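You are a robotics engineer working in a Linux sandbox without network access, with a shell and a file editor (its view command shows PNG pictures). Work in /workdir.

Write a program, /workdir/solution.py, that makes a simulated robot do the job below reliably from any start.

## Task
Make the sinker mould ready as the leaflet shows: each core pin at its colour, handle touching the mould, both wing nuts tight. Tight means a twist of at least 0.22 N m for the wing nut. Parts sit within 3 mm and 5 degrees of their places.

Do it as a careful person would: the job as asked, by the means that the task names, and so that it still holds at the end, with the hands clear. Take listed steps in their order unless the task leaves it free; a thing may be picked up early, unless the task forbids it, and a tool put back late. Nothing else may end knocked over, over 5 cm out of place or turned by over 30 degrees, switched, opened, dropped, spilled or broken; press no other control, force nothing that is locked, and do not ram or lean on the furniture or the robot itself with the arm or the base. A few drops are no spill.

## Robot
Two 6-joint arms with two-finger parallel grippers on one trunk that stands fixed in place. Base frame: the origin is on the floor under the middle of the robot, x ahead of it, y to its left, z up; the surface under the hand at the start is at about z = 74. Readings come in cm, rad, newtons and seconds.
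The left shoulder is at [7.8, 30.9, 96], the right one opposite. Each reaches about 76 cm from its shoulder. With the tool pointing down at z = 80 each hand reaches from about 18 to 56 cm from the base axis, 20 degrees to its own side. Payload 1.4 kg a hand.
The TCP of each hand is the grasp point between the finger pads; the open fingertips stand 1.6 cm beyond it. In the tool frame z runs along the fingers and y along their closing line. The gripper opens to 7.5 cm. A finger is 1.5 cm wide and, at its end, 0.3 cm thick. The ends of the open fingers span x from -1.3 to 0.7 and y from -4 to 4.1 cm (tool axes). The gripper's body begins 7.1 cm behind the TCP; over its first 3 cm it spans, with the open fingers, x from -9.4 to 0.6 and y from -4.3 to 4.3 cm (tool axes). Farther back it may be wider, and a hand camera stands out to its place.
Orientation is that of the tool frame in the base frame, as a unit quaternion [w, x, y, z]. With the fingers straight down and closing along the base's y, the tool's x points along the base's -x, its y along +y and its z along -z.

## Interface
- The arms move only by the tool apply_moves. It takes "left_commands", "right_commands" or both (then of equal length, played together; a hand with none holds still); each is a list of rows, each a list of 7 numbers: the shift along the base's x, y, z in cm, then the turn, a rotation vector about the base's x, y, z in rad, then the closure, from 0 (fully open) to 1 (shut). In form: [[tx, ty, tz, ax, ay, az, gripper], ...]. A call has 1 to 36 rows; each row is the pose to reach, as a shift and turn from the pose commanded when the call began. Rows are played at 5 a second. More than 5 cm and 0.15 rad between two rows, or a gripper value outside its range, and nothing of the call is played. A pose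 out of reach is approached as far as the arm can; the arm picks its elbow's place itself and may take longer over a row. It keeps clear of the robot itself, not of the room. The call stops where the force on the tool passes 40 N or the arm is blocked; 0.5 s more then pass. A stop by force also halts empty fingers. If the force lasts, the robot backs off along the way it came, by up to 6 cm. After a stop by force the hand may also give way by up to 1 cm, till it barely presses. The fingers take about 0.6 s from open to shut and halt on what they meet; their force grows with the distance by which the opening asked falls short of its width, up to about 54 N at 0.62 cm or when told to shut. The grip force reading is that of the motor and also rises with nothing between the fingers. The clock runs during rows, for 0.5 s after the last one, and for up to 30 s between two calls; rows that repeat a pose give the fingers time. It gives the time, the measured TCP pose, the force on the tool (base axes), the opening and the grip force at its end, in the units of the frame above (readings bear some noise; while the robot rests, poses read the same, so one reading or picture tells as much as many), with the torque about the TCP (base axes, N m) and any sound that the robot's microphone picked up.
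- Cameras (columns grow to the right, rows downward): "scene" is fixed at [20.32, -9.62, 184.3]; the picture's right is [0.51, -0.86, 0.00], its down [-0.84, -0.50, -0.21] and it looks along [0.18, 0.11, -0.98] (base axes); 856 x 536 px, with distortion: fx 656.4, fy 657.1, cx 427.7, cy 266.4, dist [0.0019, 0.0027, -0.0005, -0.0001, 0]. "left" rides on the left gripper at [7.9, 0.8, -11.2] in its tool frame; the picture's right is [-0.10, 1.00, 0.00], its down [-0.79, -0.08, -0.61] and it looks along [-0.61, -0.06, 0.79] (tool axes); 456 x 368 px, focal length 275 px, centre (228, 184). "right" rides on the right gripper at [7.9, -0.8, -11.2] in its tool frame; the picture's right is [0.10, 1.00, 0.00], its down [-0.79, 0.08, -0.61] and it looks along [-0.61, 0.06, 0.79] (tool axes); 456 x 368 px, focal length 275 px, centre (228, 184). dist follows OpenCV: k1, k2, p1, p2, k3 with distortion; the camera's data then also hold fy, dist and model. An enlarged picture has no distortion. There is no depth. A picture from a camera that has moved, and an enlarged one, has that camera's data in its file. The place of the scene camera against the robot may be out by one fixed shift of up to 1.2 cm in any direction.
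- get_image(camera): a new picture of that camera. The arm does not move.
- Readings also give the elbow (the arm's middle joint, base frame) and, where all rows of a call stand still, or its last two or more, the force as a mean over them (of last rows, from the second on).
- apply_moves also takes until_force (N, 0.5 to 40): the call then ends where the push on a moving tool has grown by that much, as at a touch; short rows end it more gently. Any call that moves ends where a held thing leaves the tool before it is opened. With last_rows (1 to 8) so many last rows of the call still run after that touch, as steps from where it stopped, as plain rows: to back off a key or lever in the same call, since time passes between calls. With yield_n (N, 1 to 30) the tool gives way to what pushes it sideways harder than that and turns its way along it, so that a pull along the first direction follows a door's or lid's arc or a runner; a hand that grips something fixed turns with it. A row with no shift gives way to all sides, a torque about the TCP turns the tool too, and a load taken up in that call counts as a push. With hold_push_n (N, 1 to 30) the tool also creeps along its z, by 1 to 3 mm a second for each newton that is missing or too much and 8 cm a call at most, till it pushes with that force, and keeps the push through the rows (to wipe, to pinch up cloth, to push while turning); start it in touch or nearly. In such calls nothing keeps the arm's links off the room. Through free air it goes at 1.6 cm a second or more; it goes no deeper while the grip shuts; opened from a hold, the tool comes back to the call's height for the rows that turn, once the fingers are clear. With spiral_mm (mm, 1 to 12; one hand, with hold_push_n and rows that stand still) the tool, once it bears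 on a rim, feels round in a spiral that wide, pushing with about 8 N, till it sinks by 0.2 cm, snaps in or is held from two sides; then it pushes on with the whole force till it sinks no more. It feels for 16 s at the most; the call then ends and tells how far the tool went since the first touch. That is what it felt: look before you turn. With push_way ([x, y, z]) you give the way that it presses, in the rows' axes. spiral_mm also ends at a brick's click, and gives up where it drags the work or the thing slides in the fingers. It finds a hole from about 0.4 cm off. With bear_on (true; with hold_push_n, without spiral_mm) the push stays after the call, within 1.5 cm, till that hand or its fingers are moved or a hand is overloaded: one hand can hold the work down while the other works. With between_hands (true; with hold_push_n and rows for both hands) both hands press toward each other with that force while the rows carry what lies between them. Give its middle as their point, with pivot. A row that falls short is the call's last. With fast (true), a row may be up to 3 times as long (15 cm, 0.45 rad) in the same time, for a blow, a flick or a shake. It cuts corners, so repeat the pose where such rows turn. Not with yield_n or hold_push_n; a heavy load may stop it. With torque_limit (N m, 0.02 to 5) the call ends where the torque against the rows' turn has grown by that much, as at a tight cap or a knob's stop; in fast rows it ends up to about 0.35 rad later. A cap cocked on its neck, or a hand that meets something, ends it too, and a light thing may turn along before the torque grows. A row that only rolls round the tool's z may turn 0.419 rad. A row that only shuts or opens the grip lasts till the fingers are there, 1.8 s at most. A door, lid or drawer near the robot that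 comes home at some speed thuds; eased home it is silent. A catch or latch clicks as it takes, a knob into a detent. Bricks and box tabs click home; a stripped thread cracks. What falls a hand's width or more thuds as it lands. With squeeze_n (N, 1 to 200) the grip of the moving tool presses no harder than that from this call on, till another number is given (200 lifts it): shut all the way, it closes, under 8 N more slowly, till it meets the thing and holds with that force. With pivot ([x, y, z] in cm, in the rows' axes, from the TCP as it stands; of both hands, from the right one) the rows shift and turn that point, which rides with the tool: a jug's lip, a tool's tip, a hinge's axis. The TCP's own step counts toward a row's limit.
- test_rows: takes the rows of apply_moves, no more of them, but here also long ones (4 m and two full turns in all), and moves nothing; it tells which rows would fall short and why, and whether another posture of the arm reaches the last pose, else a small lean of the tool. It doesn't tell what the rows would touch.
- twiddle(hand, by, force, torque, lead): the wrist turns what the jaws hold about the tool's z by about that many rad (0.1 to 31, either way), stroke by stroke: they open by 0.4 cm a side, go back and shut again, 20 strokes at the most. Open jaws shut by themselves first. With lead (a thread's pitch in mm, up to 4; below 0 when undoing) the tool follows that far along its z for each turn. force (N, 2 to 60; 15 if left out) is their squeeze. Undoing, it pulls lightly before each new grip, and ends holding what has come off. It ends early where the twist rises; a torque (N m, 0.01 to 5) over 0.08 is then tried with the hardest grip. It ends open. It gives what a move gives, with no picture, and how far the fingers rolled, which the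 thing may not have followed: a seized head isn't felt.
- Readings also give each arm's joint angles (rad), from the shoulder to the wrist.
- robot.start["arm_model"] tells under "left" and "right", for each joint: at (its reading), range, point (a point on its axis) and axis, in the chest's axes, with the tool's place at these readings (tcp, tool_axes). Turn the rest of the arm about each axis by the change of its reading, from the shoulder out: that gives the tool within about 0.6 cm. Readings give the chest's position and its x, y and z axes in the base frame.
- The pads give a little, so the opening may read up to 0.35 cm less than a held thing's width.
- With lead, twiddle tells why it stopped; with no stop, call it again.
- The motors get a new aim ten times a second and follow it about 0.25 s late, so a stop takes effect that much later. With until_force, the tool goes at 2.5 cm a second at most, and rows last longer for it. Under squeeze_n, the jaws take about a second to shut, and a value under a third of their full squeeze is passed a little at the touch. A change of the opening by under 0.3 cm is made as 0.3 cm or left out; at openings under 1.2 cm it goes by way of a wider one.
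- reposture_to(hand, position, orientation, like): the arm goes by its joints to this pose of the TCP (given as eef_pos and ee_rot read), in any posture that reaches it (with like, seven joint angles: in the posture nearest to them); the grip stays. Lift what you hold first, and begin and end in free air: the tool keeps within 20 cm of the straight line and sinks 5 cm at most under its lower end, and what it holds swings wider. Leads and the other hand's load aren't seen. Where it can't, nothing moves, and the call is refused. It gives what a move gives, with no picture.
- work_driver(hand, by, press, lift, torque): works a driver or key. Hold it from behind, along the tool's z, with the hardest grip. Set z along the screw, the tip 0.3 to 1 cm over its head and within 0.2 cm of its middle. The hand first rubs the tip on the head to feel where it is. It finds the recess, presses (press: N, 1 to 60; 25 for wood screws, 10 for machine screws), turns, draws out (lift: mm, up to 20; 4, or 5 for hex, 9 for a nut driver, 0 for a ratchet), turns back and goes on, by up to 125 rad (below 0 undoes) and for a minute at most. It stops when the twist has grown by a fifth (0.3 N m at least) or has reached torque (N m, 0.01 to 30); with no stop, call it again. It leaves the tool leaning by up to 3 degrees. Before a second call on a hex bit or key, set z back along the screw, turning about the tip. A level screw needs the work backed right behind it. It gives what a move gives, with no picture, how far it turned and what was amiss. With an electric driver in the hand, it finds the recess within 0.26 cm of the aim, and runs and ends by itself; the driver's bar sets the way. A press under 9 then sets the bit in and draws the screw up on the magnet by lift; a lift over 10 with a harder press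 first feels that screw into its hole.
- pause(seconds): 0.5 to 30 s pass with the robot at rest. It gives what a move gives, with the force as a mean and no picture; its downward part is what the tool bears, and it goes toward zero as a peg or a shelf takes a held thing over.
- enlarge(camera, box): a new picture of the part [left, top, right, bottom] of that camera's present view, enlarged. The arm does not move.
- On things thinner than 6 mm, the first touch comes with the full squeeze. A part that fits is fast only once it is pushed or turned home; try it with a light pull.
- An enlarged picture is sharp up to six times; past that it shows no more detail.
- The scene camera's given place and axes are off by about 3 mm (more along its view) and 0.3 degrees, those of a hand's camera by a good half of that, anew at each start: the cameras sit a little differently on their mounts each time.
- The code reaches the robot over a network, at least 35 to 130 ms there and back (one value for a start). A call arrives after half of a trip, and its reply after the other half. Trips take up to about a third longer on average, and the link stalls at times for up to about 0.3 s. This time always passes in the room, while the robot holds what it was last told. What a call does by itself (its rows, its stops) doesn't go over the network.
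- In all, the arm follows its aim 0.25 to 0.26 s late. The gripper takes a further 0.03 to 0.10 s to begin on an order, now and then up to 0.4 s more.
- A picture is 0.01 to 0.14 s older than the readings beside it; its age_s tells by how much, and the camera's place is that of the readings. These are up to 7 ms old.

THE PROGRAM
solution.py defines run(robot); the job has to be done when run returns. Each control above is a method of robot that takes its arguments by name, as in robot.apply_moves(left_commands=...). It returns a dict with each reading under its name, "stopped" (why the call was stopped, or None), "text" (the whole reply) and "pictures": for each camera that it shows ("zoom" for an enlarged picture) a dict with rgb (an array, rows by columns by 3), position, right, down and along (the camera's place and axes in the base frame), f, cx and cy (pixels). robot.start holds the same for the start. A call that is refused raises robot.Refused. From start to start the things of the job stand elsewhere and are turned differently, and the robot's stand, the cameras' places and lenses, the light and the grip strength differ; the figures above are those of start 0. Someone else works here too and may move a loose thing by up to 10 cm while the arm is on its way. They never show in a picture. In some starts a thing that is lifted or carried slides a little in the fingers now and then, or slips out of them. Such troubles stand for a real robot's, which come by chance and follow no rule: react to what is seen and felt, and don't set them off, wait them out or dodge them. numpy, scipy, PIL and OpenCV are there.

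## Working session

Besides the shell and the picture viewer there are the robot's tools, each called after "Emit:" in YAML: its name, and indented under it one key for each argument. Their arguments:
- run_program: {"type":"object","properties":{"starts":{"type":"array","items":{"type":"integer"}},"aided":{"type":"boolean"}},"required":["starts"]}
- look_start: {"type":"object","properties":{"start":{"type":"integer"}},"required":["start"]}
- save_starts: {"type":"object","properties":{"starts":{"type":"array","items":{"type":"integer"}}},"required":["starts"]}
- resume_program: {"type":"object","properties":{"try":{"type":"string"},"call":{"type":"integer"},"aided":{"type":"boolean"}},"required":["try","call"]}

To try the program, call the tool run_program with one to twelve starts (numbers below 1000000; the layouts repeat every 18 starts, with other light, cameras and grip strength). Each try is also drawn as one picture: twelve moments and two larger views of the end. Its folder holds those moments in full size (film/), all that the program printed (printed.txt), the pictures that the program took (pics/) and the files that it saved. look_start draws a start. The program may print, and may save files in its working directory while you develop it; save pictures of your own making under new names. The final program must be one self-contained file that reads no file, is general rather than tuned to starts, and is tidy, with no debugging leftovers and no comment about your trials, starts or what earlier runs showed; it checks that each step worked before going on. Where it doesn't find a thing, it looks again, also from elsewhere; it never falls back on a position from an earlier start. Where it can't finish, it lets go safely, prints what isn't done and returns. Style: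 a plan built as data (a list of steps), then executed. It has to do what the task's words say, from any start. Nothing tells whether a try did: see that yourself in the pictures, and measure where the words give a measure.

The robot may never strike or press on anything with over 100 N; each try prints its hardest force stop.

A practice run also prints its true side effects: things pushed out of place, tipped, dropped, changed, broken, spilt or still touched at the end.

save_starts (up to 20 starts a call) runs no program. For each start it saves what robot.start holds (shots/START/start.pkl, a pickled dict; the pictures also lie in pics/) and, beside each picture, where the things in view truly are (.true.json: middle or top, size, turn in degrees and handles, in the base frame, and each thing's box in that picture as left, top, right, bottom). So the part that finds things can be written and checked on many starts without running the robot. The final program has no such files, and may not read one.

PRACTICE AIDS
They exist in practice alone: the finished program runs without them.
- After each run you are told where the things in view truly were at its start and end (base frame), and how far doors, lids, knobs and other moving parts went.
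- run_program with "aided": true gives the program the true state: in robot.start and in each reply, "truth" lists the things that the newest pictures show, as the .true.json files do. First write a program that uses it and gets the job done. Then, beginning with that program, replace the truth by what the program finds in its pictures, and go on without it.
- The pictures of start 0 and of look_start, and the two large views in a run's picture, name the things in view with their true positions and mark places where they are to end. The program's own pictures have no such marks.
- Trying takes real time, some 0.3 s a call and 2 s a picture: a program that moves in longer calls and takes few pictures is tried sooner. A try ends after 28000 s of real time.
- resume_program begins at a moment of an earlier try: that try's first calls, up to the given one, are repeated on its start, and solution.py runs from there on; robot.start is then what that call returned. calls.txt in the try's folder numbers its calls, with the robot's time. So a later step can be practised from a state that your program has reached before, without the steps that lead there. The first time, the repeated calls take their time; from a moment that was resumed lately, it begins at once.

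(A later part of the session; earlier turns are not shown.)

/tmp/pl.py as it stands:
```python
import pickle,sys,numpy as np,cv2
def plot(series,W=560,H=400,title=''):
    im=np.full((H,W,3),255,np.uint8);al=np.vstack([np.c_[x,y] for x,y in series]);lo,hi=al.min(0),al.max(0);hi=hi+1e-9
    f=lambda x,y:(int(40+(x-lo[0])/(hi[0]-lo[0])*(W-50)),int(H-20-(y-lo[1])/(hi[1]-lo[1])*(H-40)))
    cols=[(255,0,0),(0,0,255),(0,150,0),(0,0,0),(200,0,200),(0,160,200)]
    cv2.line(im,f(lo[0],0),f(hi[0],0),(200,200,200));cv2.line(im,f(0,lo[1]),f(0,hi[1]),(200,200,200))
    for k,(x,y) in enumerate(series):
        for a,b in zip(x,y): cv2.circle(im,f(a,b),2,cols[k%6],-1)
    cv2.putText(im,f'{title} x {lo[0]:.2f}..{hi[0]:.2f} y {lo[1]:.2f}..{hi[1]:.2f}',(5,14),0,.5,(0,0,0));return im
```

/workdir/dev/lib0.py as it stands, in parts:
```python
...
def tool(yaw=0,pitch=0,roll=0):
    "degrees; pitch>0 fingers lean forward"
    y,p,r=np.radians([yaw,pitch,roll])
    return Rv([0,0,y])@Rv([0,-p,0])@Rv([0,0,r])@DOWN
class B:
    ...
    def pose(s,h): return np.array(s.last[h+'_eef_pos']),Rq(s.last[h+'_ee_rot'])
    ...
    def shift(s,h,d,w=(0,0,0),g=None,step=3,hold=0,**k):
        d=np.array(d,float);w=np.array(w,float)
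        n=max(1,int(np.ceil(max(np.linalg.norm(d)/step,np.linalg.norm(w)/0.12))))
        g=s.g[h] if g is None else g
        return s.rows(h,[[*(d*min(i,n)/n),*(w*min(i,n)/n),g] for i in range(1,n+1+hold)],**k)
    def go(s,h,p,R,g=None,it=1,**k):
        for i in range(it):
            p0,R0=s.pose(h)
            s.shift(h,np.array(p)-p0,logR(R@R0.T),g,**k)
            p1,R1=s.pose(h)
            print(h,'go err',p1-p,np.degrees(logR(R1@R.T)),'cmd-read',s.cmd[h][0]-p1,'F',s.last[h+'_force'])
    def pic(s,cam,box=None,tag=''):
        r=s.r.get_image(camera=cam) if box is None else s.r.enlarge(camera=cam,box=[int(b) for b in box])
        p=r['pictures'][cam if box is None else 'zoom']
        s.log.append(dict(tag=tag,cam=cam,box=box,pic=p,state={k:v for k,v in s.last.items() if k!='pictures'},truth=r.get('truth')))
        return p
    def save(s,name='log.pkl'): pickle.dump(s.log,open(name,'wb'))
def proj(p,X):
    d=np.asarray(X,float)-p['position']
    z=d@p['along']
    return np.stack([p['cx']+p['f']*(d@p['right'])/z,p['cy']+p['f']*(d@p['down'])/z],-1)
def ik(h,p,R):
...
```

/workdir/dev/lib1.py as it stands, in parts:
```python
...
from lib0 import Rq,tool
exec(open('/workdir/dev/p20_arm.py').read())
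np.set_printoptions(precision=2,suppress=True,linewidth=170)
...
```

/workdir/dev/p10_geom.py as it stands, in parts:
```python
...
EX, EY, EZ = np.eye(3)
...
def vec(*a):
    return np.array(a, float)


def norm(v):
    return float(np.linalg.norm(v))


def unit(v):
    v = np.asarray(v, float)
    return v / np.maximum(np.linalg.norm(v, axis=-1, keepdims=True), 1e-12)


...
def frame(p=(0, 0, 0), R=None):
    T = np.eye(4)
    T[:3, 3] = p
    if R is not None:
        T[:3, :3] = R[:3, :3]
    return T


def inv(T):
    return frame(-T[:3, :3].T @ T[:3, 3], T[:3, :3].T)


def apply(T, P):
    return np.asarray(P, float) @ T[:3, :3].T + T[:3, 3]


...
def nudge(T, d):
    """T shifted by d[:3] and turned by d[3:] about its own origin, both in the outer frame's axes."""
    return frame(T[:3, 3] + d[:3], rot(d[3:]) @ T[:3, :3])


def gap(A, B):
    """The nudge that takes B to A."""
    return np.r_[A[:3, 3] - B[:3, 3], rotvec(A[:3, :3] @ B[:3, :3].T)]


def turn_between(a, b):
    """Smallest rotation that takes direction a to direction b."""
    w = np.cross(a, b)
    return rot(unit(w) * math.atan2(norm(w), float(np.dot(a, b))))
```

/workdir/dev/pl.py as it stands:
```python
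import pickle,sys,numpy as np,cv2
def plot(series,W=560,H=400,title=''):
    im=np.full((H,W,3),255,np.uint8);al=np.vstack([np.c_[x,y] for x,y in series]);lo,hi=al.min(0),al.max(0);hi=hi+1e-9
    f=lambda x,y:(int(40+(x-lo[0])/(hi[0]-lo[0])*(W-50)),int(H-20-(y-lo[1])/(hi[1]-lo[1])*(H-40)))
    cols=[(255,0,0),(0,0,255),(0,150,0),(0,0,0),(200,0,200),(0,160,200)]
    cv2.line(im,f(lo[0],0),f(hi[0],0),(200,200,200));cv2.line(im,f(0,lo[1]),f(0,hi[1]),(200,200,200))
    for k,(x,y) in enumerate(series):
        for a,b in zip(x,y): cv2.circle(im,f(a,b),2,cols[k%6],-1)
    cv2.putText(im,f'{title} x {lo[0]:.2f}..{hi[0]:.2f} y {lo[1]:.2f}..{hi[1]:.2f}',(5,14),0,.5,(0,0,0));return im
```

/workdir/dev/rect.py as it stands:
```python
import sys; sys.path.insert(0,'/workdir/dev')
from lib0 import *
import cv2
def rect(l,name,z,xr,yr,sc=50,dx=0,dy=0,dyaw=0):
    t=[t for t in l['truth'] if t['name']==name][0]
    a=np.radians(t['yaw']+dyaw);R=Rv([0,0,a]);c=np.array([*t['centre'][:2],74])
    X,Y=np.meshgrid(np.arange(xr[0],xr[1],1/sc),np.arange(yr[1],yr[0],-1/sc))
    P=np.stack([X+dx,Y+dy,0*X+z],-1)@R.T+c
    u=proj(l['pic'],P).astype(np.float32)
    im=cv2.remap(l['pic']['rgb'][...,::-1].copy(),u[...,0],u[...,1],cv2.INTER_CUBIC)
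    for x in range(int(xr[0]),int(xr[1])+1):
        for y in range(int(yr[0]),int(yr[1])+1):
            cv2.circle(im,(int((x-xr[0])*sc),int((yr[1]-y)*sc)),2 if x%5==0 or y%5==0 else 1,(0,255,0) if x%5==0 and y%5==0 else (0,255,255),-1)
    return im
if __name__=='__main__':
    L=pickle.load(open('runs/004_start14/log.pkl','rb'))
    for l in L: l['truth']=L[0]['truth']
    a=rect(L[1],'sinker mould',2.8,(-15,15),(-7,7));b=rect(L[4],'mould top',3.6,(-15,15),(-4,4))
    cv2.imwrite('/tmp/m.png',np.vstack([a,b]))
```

```bash
cd /workdir; python3 - <<'E'
import sys,glob; sys.path.insert(0,'dev')
from pl import *
D=pickle.load(open(sorted(glob.glob('runs/*/log.pkl'))[-1],'rb'))
ims=[plot([(S[:,j],S[:,6+j]) for S in D.values()],title=f'J{j+1}') for j in range(6)]
cv2.imwrite('/tmp/m.png',np.vstack([np.hstack(ims[:3]),np.hstack(ims[3:])]))
E
```

```text
(no output)
```

View /tmp/m.png

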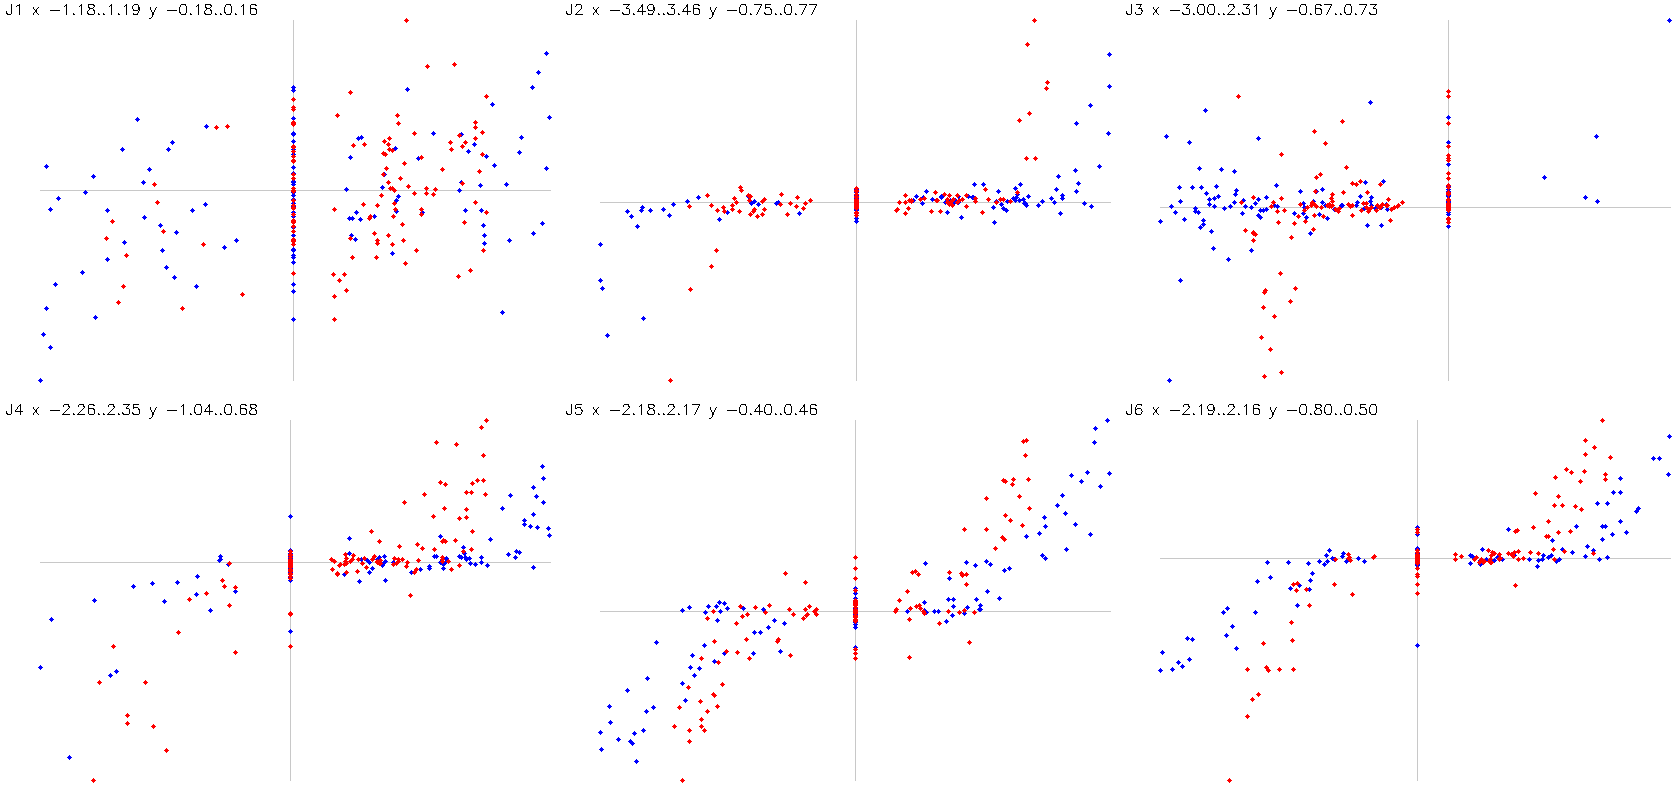

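```bash
cd /workdir
cat > solution.py <<'E'
import sys,os; sys.path.insert(0,'/workdir/dev')
from lib0 import *
import io,contextlib
def run(robot):
  b=B(robot)
  T=robot.start['truth']
  with contextlib.redirect_stdout(io.StringIO()):
    b.go('left',[12,55,100],tool(70))
    b.go('right',[12,-55,100],tool(-70))
    p=b.pic('scene'); b.log[0]['truth']=T
    def zoom(c,tag,w=143,h=90):
        u=proj(p,c)
        u=np.clip(u,[w/2,h/2],[856-w/2,536-h/2])
        b.pic('scene',[u[0]-w/2,u[1]-h/2,u[0]+w/2,u[1]+h/2],tag)
    for t in T:
        c=np.array(t['centre']);a=np.radians(t['yaw']);e=np.array([np.cos(a),np.sin(a),0])
        if t['name'] in('pin board','clamp board'):
            zoom(c,t['name'],220,138); zoom(c+7*e,t['name']); zoom(c-7*e,t['name'])
        if t['name'] in('wing nut',): zoom(c,t['name'])
    if p['position'][1]<-100:
      for yaw,g in((-15,0),(-15,1),(75,0),(75,1),(-105,.7)):
        b.go('right',[30,-45,84],tool(yaw),g=g,hold=3)
        zoom(b.pose('right')[0]+[0,0,4],'finger',240,150)
        zoom(b.pose('right')[0]+[0,0,0],'finger')
  b.save()
E
```

```text
(no output)
```

Emit:
run_program:
  starts: [2,14,8]
  aided: true

```text
start 2: the program ran to its end; ended at 19 s after 26 calls; force stops 0; side effects: none; picture: runs/009_start2/film.png
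truly, at the start (base frame, cm): sinker mould middle [49.4, -6.0, 77.1], turned -94.0 degrees; blue core pin middle [50.8, 29.3, 76.8], turned -89.0 degrees; red core pin middle [50.7, 32.9, 76.8], turned -89.0 degrees; yellow core pin middle [50.7, 36.5, 76.8], turned -89.0 degrees; red core pin middle [51.0, 18.5, 76.8], turned -89.0 degrees; blue core pin middle [50.9, 25.7, 76.8], turned -89.0 degrees; yellow core pin middle [51.0, 22.1, 76.8], turned -89.0 degrees; brass dowel middle [59.3, 31.6, 76.6], turned 91.0 degrees; brass dowel middle [37.8, 8.3, 75.4], turned -82.0 degrees; mould top middle [53.6, -36.1, 76.9], turned -79.0 degrees; thick washer middle [42.8, -28.0, 76.1], turned 101.0 degrees; thick washer middle [43.8, -32.9, 76.1], turned 101.0 degrees; wing nut middle [45.1, -39.8, 76.2], turned -79.0 degrees; wing nut middle [41.7, -49.1, 75.3], turned 164.0 degrees; pin board middle [52.1, 27.5, 75.5], turned -89.0 degrees; clamp board middle [49.2, -37.0, 75.2], turned -79.0 degrees
truly, at the end (base frame, cm): sinker mould middle [49.4, -6.0, 77.1], turned -94.0 degrees; blue core pin middle [50.8, 29.3, 76.8], turned -89.0 degrees; red core pin middle [50.7, 32.9, 76.8], turned -89.0 degrees; yellow core pin middle [50.7, 36.5, 76.8], turned -89.0 degrees; red core pin middle [51.0, 18.5, 76.8], turned -89.0 degrees; yellow core pin middle [51.0, 22.1, 76.8], turned -89.0 degrees; brass dowel middle [59.3, 31.6, 76.6], turned 91.0 degrees; brass dowel middle [37.8, 8.3, 75.4], turned -82.0 degrees; mould top middle [53.6, -36.1, 76.9], turned -79.0 degrees; thick washer middle [42.8, -28.0, 76.1], turned 101.0 degrees; thick washer middle [43.8, -32.9, 76.1], turned 101.0 degrees; wing nut middle [45.1, -39.8, 76.2], turned -79.0 degrees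; wing nut middle [41.7, -49.1, 75.3], turned 164.0 degrees; clamp board middle [49.2, -37.0, 75.2], turned -79.0 degrees

start 14: the program ran to its end; ended at 7 s after 11 calls; force stops 0; side effects: none; picture: runs/009_start14/film.png
truly, at the start (base frame, cm): sinker mould middle [48.4, -4.5, 77.1], turned -85.0 degrees; blue core pin middle [46.8, 25.4, 76.8], turned -89.0 degrees; red core pin middle [46.7, 29.0, 76.8], turned -89.0 degrees; yellow core pin middle [46.7, 32.6, 76.8], turned -89.0 degrees; red core pin middle [47.0, 14.6, 76.8], turned -89.0 degrees; blue core pin middle [46.9, 21.8, 76.8], turned -89.0 degrees; yellow core pin middle [47.0, 18.2, 76.8], turned -89.0 degrees; brass dowel middle [55.3, 27.7, 76.6], turned 91.0 degrees; brass dowel middle [37.2, 3.1, 75.4], turned 25.0 degrees; mould top middle [55.9, -36.2, 76.9], turned -89.0 degrees; thick washer middle [46.7, -26.3, 76.1], turned 91.0 degrees; thick washer middle [46.8, -31.3, 76.1], turned 91.0 degrees; wing nut middle [45.3, -35.9, 76.2], turned 48.0 degrees; wing nut middle [49.8, -50.7, 75.0], turned -167.0 degrees; pin board middle [48.2, 23.6, 75.5], turned -89.0 degrees; clamp board middle [51.4, -36.2, 75.2], turned -89.0 degrees
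truly, at the end (base frame, cm): sinker mould middle [48.4, -4.5, 77.1], turned -85.0 degrees; blue core pin middle [46.8, 25.4, 76.8], turned -89.0 degrees; red core pin middle [46.7, 29.0, 76.8], turned -89.0 degrees; yellow core pin middle [46.7, 32.6, 76.8], turned -89.0 degrees; red core pin middle [47.0, 14.6, 76.8], turned -89.0 degrees; blue core pin middle [46.9, 21.8, 76.8], turned -89.0 degrees; yellow core pin middle [47.0, 18.2, 76.8], turned -89.0 degrees; brass dowel middle [55.3, 27.7, 76.6], turned 91.0 degrees; brass dowel middle [37.2, 3.1, 75.4], turned 25.0 degrees; mould top middle [55.9, -36.2, 76.9], turned -89.0 degrees; thick washer middle [46.7, -26.3, 76.1], turned 91.0 degrees; thick washer middle [46.8, -31.3, 76.1], turned 91.0 degrees; wing nut middle [45.3, -35.9, 76.2], turned 48.0 degrees; wing nut middle [49.8, -50.7, 75.0], turned -167.0 degrees

start 8: the program ran to its end; ended at 8 s after 11 calls; force stops 0; side effects: none; picture: runs/009_start8/film.png
truly, at the start (base frame, cm): sinker mould middle [54.5, 4.5, 77.1], turned -93.0 degrees; blue core pin middle [53.5, 39.1, 76.8], turned -88.0 degrees; red core pin middle [53.4, 42.7, 76.8], turned -88.0 degrees; yellow core pin middle [53.3, 46.3, 76.8], turned -88.0 degrees; red core pin middle [53.8, 28.3, 76.8], turned -88.0 degrees; blue core pin middle [53.6, 35.5, 76.8], turned -88.0 degrees; yellow core pin middle [53.7, 31.9, 76.8], turned -88.0 degrees; brass dowel middle [61.9, 41.6, 76.6], turned 92.0 degrees; brass dowel middle [64.6, 9.2, 75.4], turned -52.0 degrees; mould top middle [56.1, -27.7, 76.9], turned -65.0 degrees; thick washer middle [43.7, -22.5, 76.1], turned 115.0 degrees; thick washer middle [45.9, -27.0, 76.1], turned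 115.0 degrees; wing nut middle [47.5, -32.9, 76.2], turned -54.0 degrees; wing nut middle [52.3, -47.3, 74.8], turned -170.0 degrees; clamp board middle [52.1, -29.6, 75.2], turned -65.0 degrees; pin board middle [54.9, 37.4, 75.5], turned -88.0 degrees
truly, at the end (base frame, cm): sinker mould middle [54.5, 4.5, 77.1], turned -93.0 degrees; blue core pin middle [53.5, 39.1, 76.8], turned -88.0 degrees; red core pin middle [53.4, 42.7, 76.8], turned -88.0 degrees; yellow core pin middle [53.3, 46.3, 76.8], turned -88.0 degrees; red core pin middle [53.8, 28.3, 76.8], turned -88.0 degrees; blue core pin middle [53.6, 35.5, 76.8], turned -88.0 degrees; yellow core pin middle [53.7, 31.9, 76.8], turned -88.0 degrees; brass dowel middle [61.9, 41.6, 76.6], turned 92.0 degrees; brass dowel middle [64.6, 9.2, 75.4], turned -52.0 degrees; mould top middle [56.1, -27.7, 76.9], turned -65.0 degrees; thick washer middle [43.7, -22.5, 76.1], turned 115.0 degrees; thick washer middle [45.9, -27.0, 76.1], turned 115.0 degrees; wing nut middle [47.5, -32.9, 76.2], turned -54.0 degrees; wing nut middle [52.3, -47.3, 74.8], turned -170.0 degrees
```

```bash
cd /workdir; python3 - <<'E'
import sys; sys.path.insert(0,'dev')
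from rect import *
L=pickle.load(open('runs/009_start14/log.pkl','rb'))
for l in L: l['truth']=L[0]['truth']
print([l['tag'] for l in L])
l=[l for l in L if l['tag']=='pin board'][0];a=rect(l,'pin board',2.8,(-14,14),(-10,11),32)
l=[l for l in L if l['tag']=='clamp board'][0];b=rect(l,'clamp board',1.2,(-14,14),(-10,11),32)
cv2.imwrite('/tmp/m.png',np.hstack([a,b]))
L=pickle.load(open('runs/009_start2/log.pkl','rb'))
F=[l['pic']['rgb'][...,::-1] for l in L if l['tag']=='finger']
g=lambda i:(255*(i/255.)**.55).astype(np.uint8)[:,200:650]
cv2.imwrite('/tmp/n.png',np.vstack([np.hstack([g(F[i]) for i in (0,4,6,8)]),np.hstack([g(F[i]) for i in (1,5,7,9)])]))
E
```

```text
['', 'wing nut', 'wing nut', 'pin board', 'pin board', 'pin board', 'clamp board', 'clamp board', 'clamp board']
```

View /tmp/m.png

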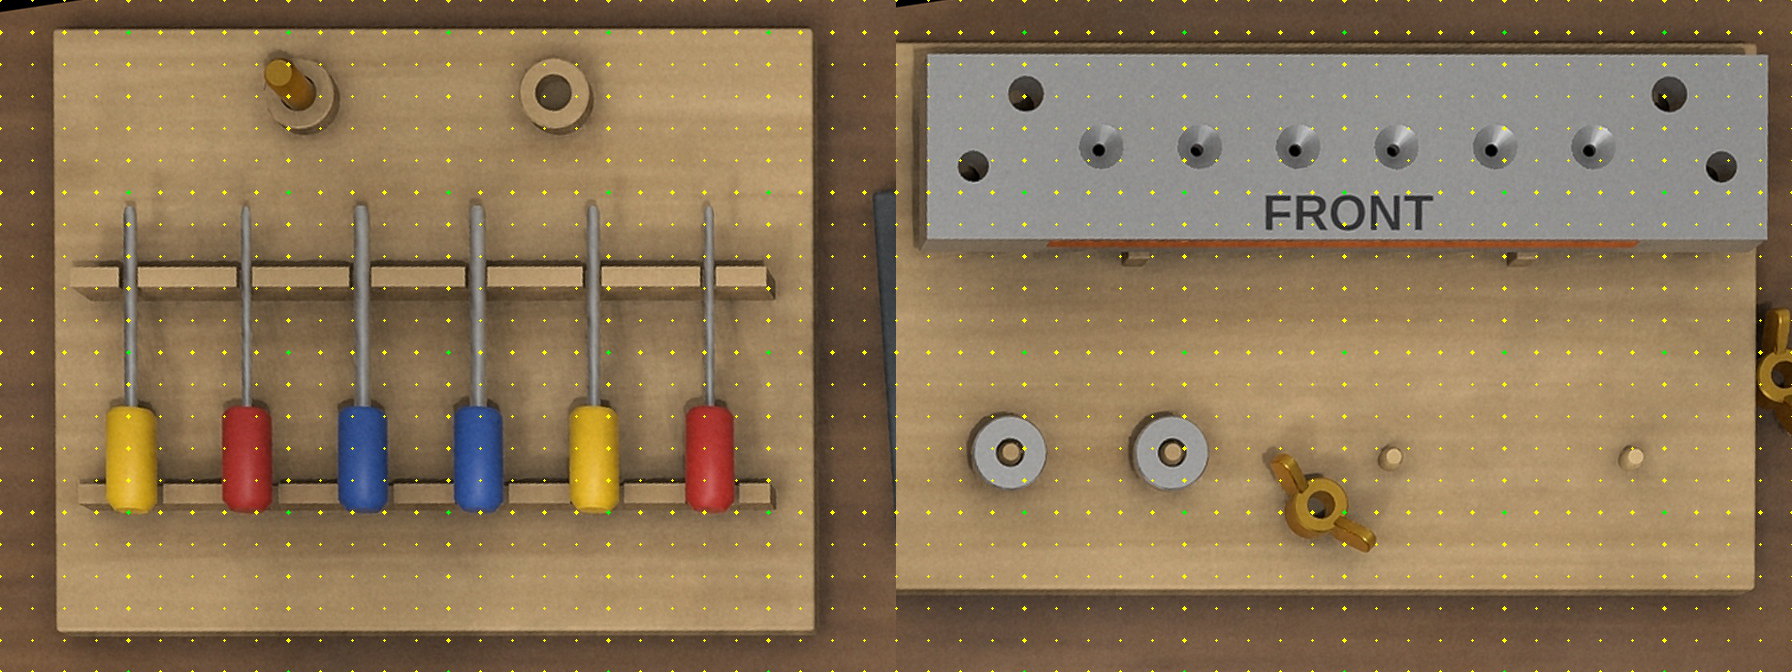

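View /tmp/n.png

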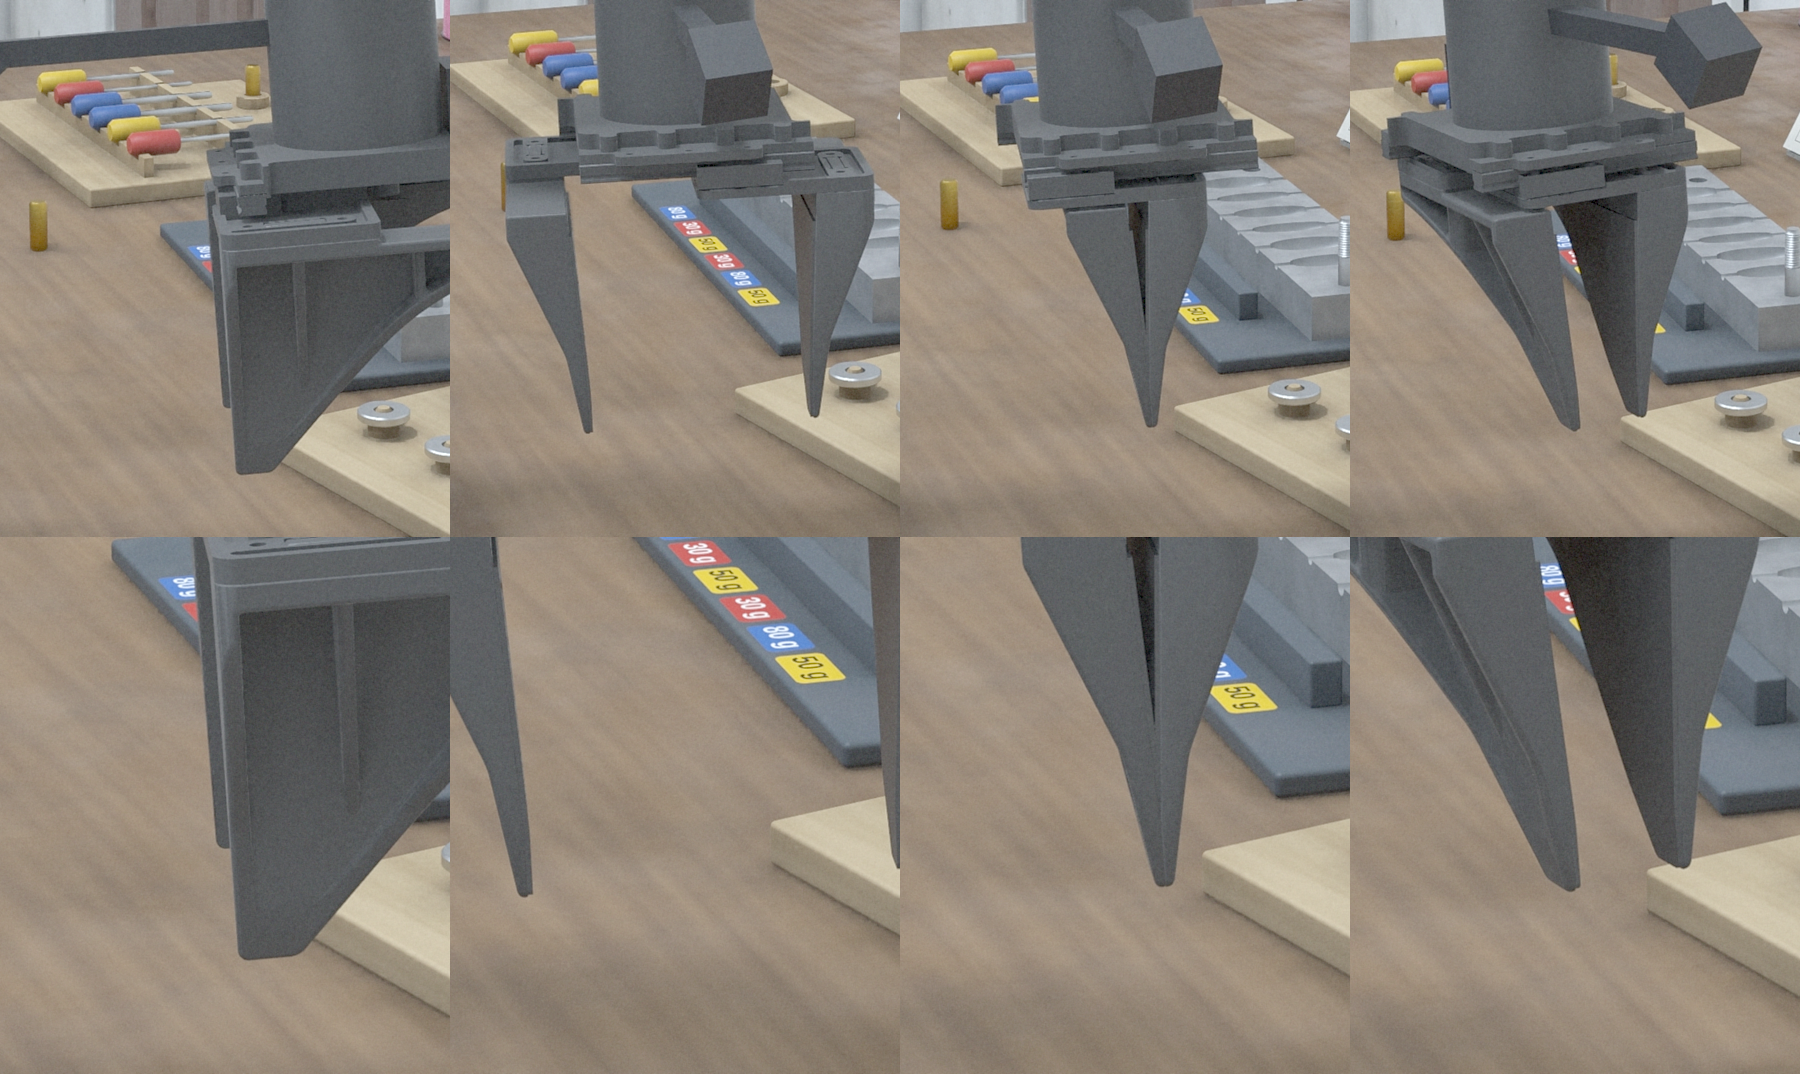

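```bash
cd /workdir
cat > dev/p30_vision.py <<'E'
# ---------------------------------------------------------------- model-based vision

# What an edge looks like from outside to inside, over the channels red, green, blue, yellowness, colourfulness.
ANY, BRIGHT, DARK = np.zeros(5), vec(0.6, 0.6, 0.6, 0, 0), vec(-0.6, -0.6, -0.6, 0, 0)
BRASS, GREY, COLOUR = vec(0, 0, 0, 1, 0), vec(0, 0, 0.5, -1, -0.5), vec(0, 0, 0, 0, 1)


class Solid:
    """A convex piece. With a look, its outline counts as an edge of the shape."""

    def __init__(self, points, look=None):
        self.points, self.look = np.asarray(points, float), look
        self.planes = np.unique(np.round(ConvexHull(self.points).equations, 4), axis=0)
        self.middle = (self.points.max(0) + self.points.min(0)) / 2
        self.radius = np.linalg.norm(self.points - self.middle, axis=1).max()

    def blocks(self, eye, ray, far, grow):
        """Which of the rays from the eye enter the piece before they are `far` long."""
        to = self.middle - eye
        hit = to @ to - (ray @ to) ** 2 < (self.radius + abs(grow)) ** 2
        if hit.any():
            rate = ray[hit] @ self.planes[:, :3].T
            t = (grow - self.planes[:, 3] - self.planes[:, :3] @ eye) / np.where(abs(rate) < 1e-9, 1e-9, rate)
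            enter, leave = np.where(rate < 0, t, -1e9).max(1), np.where(rate >= 0, t, 1e9).min(1)
            hit[hit] = (enter < leave) & (enter < far[hit]) & (leave > 0)
        return hit

    def distance(self, P):
        """A lower bound of the points' distances from the piece, below 0 inside it."""
        return (P @ self.planes[:, :3].T + self.planes[:, 3]).max(-1)


def box(x, y, z, look=None):
    return Solid([(a, b, c) for a in x for b in y for c in z], look)


def turned(profile, at=(0, 0, 0), axis=EZ, look=None, n=32):
    """A body of revolution from (height, radius) pairs."""
    R = turn_between(EZ, axis)
    angles = np.arange(n) * 2 * math.pi / n
    return Solid([at + R @ vec(r * math.cos(a), r * math.sin(a), h) for h, r in profile for a in angles], look)


def line(a, b, faces, inward=(0, 0, 0), look=ANY, weight=1.0, step=0.3):
    """Edge samples as rows: point, tangent, the normals of two faces, the inward side, look, weight."""
    a, b = np.array(a, float), np.array(b, float)
    n = max(2, round(norm(b - a) / step))
    return [np.r_[a + (b - a) * (i + 0.5) / n, unit(b - a), faces[0], faces[-1], inward, look, weight] for i in range(n)]


def ring(middle, r, look=ANY, weight=1.0, n=20, normal=EZ, long=None):
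    rows = []
    for a in (np.arange(n) + 0.5) * 2 * math.pi / n:
        c, s = math.cos(a), math.sin(a)
        if long is None or abs(c) > 0.5:
            out, along = vec(r * c, (long or r) * s, 0), vec(-r * s, (long or r) * c, 0)
            rows.append(np.r_[middle + out, unit(along), normal, normal, -out, look, weight])
    return rows


class Shape:
    """A rigid thing: convex pieces, and edges marked on them."""

    def __init__(self, solids, marks=()):
        self.solids, self.marks = solids, np.array(marks).reshape(-1, 21)
        self.points = np.vstack([s.points for s in solids])
        self.radius = np.linalg.norm(self.points, axis=1).max()

    def blocks(self, T, eye, P, grow):
        ray = (P - eye) @ T[:3, :3]
        far, eye = np.linalg.norm(ray, axis=1), apply(inv(T), eye)
        return np.any([s.blocks(eye, ray / far[:, None], far - 0.05, grow) for s in self.solids], axis=0)

    def distance(self, T, P):
        P = apply(inv(T), P)
        return np.min([s.distance(P) for s in self.solids], axis=0)


class View:
    """A picture, with the camera's frame in whatever frame the fit is made."""

    def __init__(self, picture, camera):
        self.rgb, self.f, self.centre = picture['rgb'], picture['f'], vec(picture['cx'], picture['cy'])
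        self.camera = camera
        self.size = vec(*self.rgb.shape[1::-1])
        c = cv2.GaussianBlur(self.rgb.astype(np.float32), (0, 0), 0.8)
        r, g, b = cv2.split(c)
        top = np.maximum(np.maximum(r, g), b)
        self.channels = [r, g, b, 200 * (g - b) / (g + b + 20), top - np.minimum(np.minimum(r, g), b)]

    def moved(self, camera):
        other = copy.copy(self)
        other.camera = camera
        return other

    def project(self, P):
        X = apply(inv(self.camera), P)
        return self.centre + self.f * X[..., :2] / np.maximum(X[..., 2:], 0.1)

    def ray(self, pixel):
        pixel = np.asarray(pixel, float)
        return np.concatenate([(pixel - self.centre) / self.f, np.ones(pixel.shape[:-1] + (1,))], -1) @ self.camera[:3, :3].T

    def on_level(self, pixel, z):
        ray, eye = self.ray(pixel), self.camera[:3, 3]
        return eye + ray * (z - eye[2]) / np.minimum(ray[..., 2:], -1e-3)

    def inside(self, pixel, margin=3):
        return ((pixel > margin) & (pixel < self.size - margin)).all(-1)

    def sample(self, pixel):
        """The channels at an array (a, b, 2) of picture points."""
        at = (pixel - 0.5).astype(np.float32)
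        return np.stack([cv2.remap(c, at, None, cv2.INTER_LINEAR, borderMode=cv2.BORDER_REPLICATE) for c in self.channels], -1)


def outline(view, solid, T, spacing=4.0):
    """Points on a convex piece's outline, with the picture's inward normals there."""
    u = view.project(apply(T, solid.points))
    hull = cv2.convexHull(u.astype(np.float32), returnPoints=False).ravel()
    hull = np.r_[hull, hull[0]]
    side = np.diff(u[hull], axis=0)
    run = np.r_[0, np.cumsum(np.linalg.norm(side, axis=1) + 1e-9)]
    count = int(np.clip(run[-1] / spacing, 12, 140))
    s = (np.arange(count) + 0.5) * run[-1] / count
    i = np.searchsorted(run, s) - 1
    t = ((s - run[i]) / (run[i + 1] - run[i]))[:, None]
    return solid.points[hull[i]] * (1 - t) + solid.points[hull[i + 1]] * t, unit(side[i])[:, ::-1] * (-1, 1)


def edges(view, shape, T, others=()):
    """The shape's edge points that show: in its own frame, with picture normals, looks and weights."""
    eye = view.camera[:3, 3]
    own_eye = apply(inv(T), eye)
    found = [np.zeros((0, 11))]
    if len(shape.marks):
        M = shape.marks
        back = unit(own_eye - M[:, :3])
        M = M[np.maximum((back * M[:, 6:9]).sum(1), (back * M[:, 9:12]).sum(1)) > 0.12]
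        M = M[~shape.blocks(T, eye, apply(T, M[:, :3]), -0.06)]
        u, along, inward = (view.project(apply(T, M[:, :3] + 0.01 * d)) for d in (0, M[:, 3:6], M[:, 12:15]))
        n = unit(along - u)[:, ::-1] * (1, -1)
        found.append(np.c_[M[:, :3], n * np.where((n * (inward - u)).sum(1) < 0, -1, 1)[:, None], M[:, 15:]])
    for solid in shape.solids:
        if solid.look is not None:
            P, n = outline(view, solid, T)
            free = np.ones(len(P), bool)
            for other in shape.solids:
                if other is not solid:
                    free &= ~other.blocks(own_eye, unit(P - own_eye), np.full(len(P), 1e3), 0.02)
            found.append(np.c_[P, n, np.tile(solid.look, (len(P), 1)), np.ones(len(P))][free])
    E = np.vstack(found)
    E = E[view.inside(view.project(apply(T, E[:, :3])))]
    for other, frame_of_other in others:
        E = E[~other.blocks(frame_of_other, eye, apply(T, E[:, :3]), 0.07)]
    return E


def contrast(slope, look):
    """How strongly the slopes (point, step, channel) show edges of the points' looks."""
    signed = np.maximum((slope * look[:, None]).sum(-1), 0)
    return np.where(look.any(1)[:, None], signed, np.linalg.norm(slope[..., :3], axis=-1))


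def seek(view, u, n, look, reach):
    """For each edge point, the offset along its normal to the best edge within reach, and that edge's strength."""
    step = max(0.5, reach / 12)
    k = np.arange(-reach - 2 * step, reach + 2.01 * step, step)
    along = n[:, ::-1] * (1, -1)
    profile = sum(view.sample(u[:, None] + k[None, :, None] * n[:, None] + j * along[:, None]) for j in (-1.5, 0, 1.5)) / 3
    m = contrast(profile[:, 2:] - profile[:, :-2], look) / math.sqrt(2 * step)
    k = k[2:-2]
    a, b, c = m[:, :-2], m[:, 1:-1], m[:, 2:]
    score = (b > a) * (b >= c) * b * np.exp(-0.5 * (k / (0.7 * reach)) ** 2)
    best = np.arange(len(u)), score.argmax(1)
    a, b, c = a[best], b[best], c[best]
    return k[best[1]] + step * np.clip(0.5 * (a - c) / np.minimum(a - 2 * b + c, -1e-6), -0.5, 0.5), b * (score[best] > 0)


def motion(view, T, E):
    """How far each edge point moves along its normal, in pixels, for a nudge of T."""
    P = apply(T, E[:, :3])
    X = apply(inv(view.camera), P)
    g = np.c_[E[:, 3:5], -(E[:, 3:5] * X[:, :2]).sum(1) / X[:, 2]] * (view.f / X[:, 2:]) @ view.camera[:3, :3].T
    return np.c_[g, np.cross(P - T[:3, 3], g)]


Fit = namedtuple('Fit', 'T quality count information pull')


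def fit(views, shape, T, spread, others=(), reaches=(8, 5, 3, 2, 2), start=None):
    """Fits the shape's pose to the views. spread is the covariance of the nudge from T that is thought likely.

    quality is the share of the edge points that found an edge where they belong; information and pull are the
    normal equations of the pictures alone, for a nudge of the fitted pose."""
    prior, expected = np.linalg.inv(spread), T
    T = T if start is None else start
    for reach in reaches:
        seen = []
        for view in views:
            E = edges(view, shape, T, others)
            if len(E):
                u = view.project(apply(T, E[:, :3]))
                offset, strength = seek(view, u, E[:, 3:5], E[:, 5:10], reach)
                seen.append((view, E, u + offset[:, None] * E[:, 3:5], strength))
        if not seen:
            return Fit(expected, 0.0, 0, np.zeros((6, 6)), np.zeros(6))
        strength = np.concatenate([s[3] for s in seen])
        weight = np.concatenate([s[1][:, 10] for s in seen])
        for _ in range(4):
            r = np.concatenate([((m - view.project(apply(T, E[:, :3]))) * E[:, 3:5]).sum(1) for view, E, m, _ in seen])
            J = np.vstack([motion(view, T, E) for view, E, _, _ in seen])
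            w = weight * np.minimum(strength / 12, 1) / (1 + (r / (0.35 * reach)) ** 2) ** 2 * min(1, 150 / len(r))
            H, g = J.T @ (J * w[:, None]), J.T @ (w * r)
            step = np.linalg.solve(H + prior, g + prior @ gap(expected, T))
            T, g = nudge(T, step), g - H @ step
    good = (abs(r) < 0.5 * reaches[-1]) & (strength > 4)
    return Fit(T, float(weight @ good / weight.sum()), int(good.sum()), H, g)


def spread_of(shift, turn, R=np.eye(3)):
    """Covariance of a nudge from its standard deviations (cm, degrees) along the axes R."""
    S = np.zeros((6, 6))
    S[:3, :3] = R[:3, :3] @ np.diag(np.ones(3) * np.square(shift)) @ R[:3, :3].T
    S[3:, 3:] = R[:3, :3] @ np.diag(np.ones(3) * np.square(np.radians(turn))) @ R[:3, :3].T
    return S


def slide(view, shape, T, reach, others=(), step=1.0):
    """The pose, shifted across the view by up to reach pixels, at which the shape's edges match best, and a score."""
    E = edges(view, shape, T, others)
    if len(E) < 8:
        return T, 0.0
    E = E[np.linspace(0, len(E) - 1, min(len(E), 120)).astype(int)]
    u = view.project(apply(T, E[:, :3]))
    k = np.arange(-reach, reach + 0.01, step)
    grid = np.stack(np.meshgrid(k, k), -1).reshape(-1, 2)
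    at, across = u[:, None] + grid, E[:, None, 3:5] * max(1.0, 0.75 * step)
    score = E[:, 10] @ np.minimum(contrast(view.sample(at + across) - view.sample(at - across), E[:, 5:10]), 30) / E[:, 10].sum()
    best = (score * (1 - 0.1 * (grid ** 2).sum(1) / reach ** 2)).argmax()
    depth = apply(inv(view.camera), apply(T, E[:, :3]))[:, 2].mean()
    return nudge(T, np.r_[view.camera[:3, :2] @ grid[best] * depth / view.f, 0, 0, 0]), float(score[best])
E
cat > dev/pm.py <<'E'
"parametric shapes for geometry calibration"
import sys,pickle,copy,time,glob; sys.path.insert(0,'/workdir/dev')
from collections import namedtuple
from scipy.spatial import ConvexHull,cKDTree
from p10_geom import *
from lib0 import Rq
exec(open('/workdir/dev/p20_arm.py').read());exec(open('/workdir/dev/p30_vision.py').read())
np.set_printoptions(precision=3,suppress=True,linewidth=170)
def camT(p):
    U,_,V=np.linalg.svd(np.array([p['right'],p['down'],p['along']]).T);return frame(p['position'],U@V)
def draw(v,items,sc=1,crop=None,others=()):
    im=cv2.resize(v.rgb[...,::-1],None,fx=sc,fy=sc,interpolation=cv2.INTER_CUBIC).copy();U=[]
    for sh,T in items:
        u=v.project(apply(T,edges(v,sh,T,others)[:,:3]));U.append(u)
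        for w in u: cv2.circle(im,tuple(int(x) for x in (w*sc-.5)*16),12,(0,255,0),-1,cv2.LINE_AA,4)
    if crop:
        c=(np.vstack(U).mean(0)*sc).astype(int) if len(np.vstack(U)) else np.array([0,0]);im=np.pad(im,((crop,crop),(crop,crop),(0,0)))[c[1]+crop//2:c[1]+crop//2+crop,c[0]+crop//2:c[0]+crop//2+crop]
    return im
def grid(ims,cols,out='/tmp/m.png'):
    H=max(i.shape[0] for i in ims);W=max(i.shape[1] for i in ims);M=np.zeros((-(-len(ims)//cols)*H,cols*W,3),np.uint8)
    for k,i in enumerate(ims): M[k//cols*H:k//cols*H+i.shape[0],k%cols*W:k%cols*W+i.shape[1]]=i
    cv2.imwrite(out,M)
def bundle(build,q,obs,reaches=(6,4,3,3,2,2),fix=(),pw=100):
    "obs: dict(views,T,T0,spread,arg)"
    keys=[k for k in q if k not in fix]
    for L in reaches:
        N=len(keys)+6*len(obs);H=np.eye(N)*1e-6;H[:len(keys),:len(keys)]+=np.eye(len(keys))*pw;g=np.zeros(N);rs=[];cache={}
        def B(k,arg):
            if (k,arg) not in cache: cache[k,arg]=build(q if k is None else {**q,k:q[k]+.01},*arg)
            return cache[k,arg]
        for i,o in enumerate(obs):
            sl=slice(len(keys)+6*i,len(keys)+6*i+6);P=np.linalg.inv(o['spread']);H[sl,sl]+=P;g[sl]+=P@gap(o['T0'],o['T'])
            for vi,v in enumerate(o['views']):
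                arg=o['args'][vi] if 'args' in o else ()
                E=edges(v,B(None,arg),o['T'],o.get('others',()))
                if len(E)<5: continue
                u=v.project(apply(o['T'],E[:,:3]));r,s=seek(v,u,E[:,3:5],E[:,5:10],L)
                J=np.zeros((len(r),N));J[:,sl]=motion(v,o['T'],E)
                for k,key in enumerate(keys):
                    E2=edges(v,B(key,arg),o['T'],o.get('others',()));u2=v.project(apply(o['T'],E2[:,:3]))
                    d,j=cKDTree(np.c_[u2,10*E2[:,3:5]]).query(np.c_[u,10*E[:,3:5]])
                    J[:,k]=np.clip(((u2[j]-u)*unit(E[:,3:5]+E2[j,3:5])).sum(1)/.01,-200,200)*(d<4)
                w=E[:,10]*np.minimum(s/12,1)/(1+(r/(L*.4))**2)**2;H+=J.T@(J*w[:,None]);g+=J.T@(w*r);rs.append(np.median(abs(r)))
        d=np.linalg.solve(H,g)
        for k,x in zip(keys,d): q[k]+=x
        for i,o in enumerate(obs): o['T']=nudge(o['T'],d[len(keys)+6*i:][:6])
    print({k:round(float(x),3) for k,x in q.items()},np.round(rs,2))
E
cat > solution.py <<'E'
import sys,os; sys.path.insert(0,'/workdir/dev')
from lib0 import *
import io,contextlib
def run(robot):
  b=B(robot)
  T=robot.start['truth']
  with contextlib.redirect_stdout(io.StringIO()):
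    for h,s in(('left',1),('right',-1)):
        b.go(h,[33,s*35,92],tool())
        for g in(0,.35,.7):
            b.shift(h,[0,0,0],g=g,hold=3); b.pic(h,[114,100,342,284],'finger')
        b.shift(h,[0,0,0],g=0,hold=3)
    b.log[0]['truth0']=T
    def look(h,c,tag,R,d=17,zoom=4):
        cam=np.array(c)-d*R@np.array([-.4,0,.917]); p=cam-R@[7.9,0,-11.2]
        if ik(h,p,R) is None: return
        b.go(h,p,R,it=2); p=b.pic(h,tag=tag+' wide'); u=proj(p,c); w,hh=228/zoom,184/zoom
        u=np.clip(u,[w,hh],[456-w,368-hh]); b.pic(h,[u[0]-w,u[1]-hh,u[0]+w,u[1]+hh],tag); b.log[-1]['c']=c
    for t in T:
        n=t['name']
        if n in('wing nut','thick washer','brass dowel') or ('core' in n and t['centre'][1]<26):
            h='right' if n in('wing nut','thick washer') else 'left'
            for yaw,pi in((-40,0),(40,20)): look(h,t['centre'],n,tool(yaw,pi),d=21,zoom=2.5 if 'core' in n else 3.5)
  for h,s in(('left',1),('right',-1)): b.go(h,[33,s*35,92],tool())
  b.save()
  t=[t for t in T if t['name']=='sinker mould'][0]; c=np.array(t['centre'])
  b.go('right',[c[0]-3,c[1]-18,84],tool(0,10),g=1);b.go('right',[c[0]+1,c[1]-16.5,78],tool(0,10),it=2)
  for i in range(6):
      b.shift('right',[0,1.5,0]);print(b.pose('right')[0],b.last['right_force'],[t['centre']+[t['yaw']] for t in b.last['truth'] if t['name']=='sinker mould'])
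  b.shift('right',[0,-6,0]);b.shift('right',[0,0,8])
E
```

```text
(no output)
```

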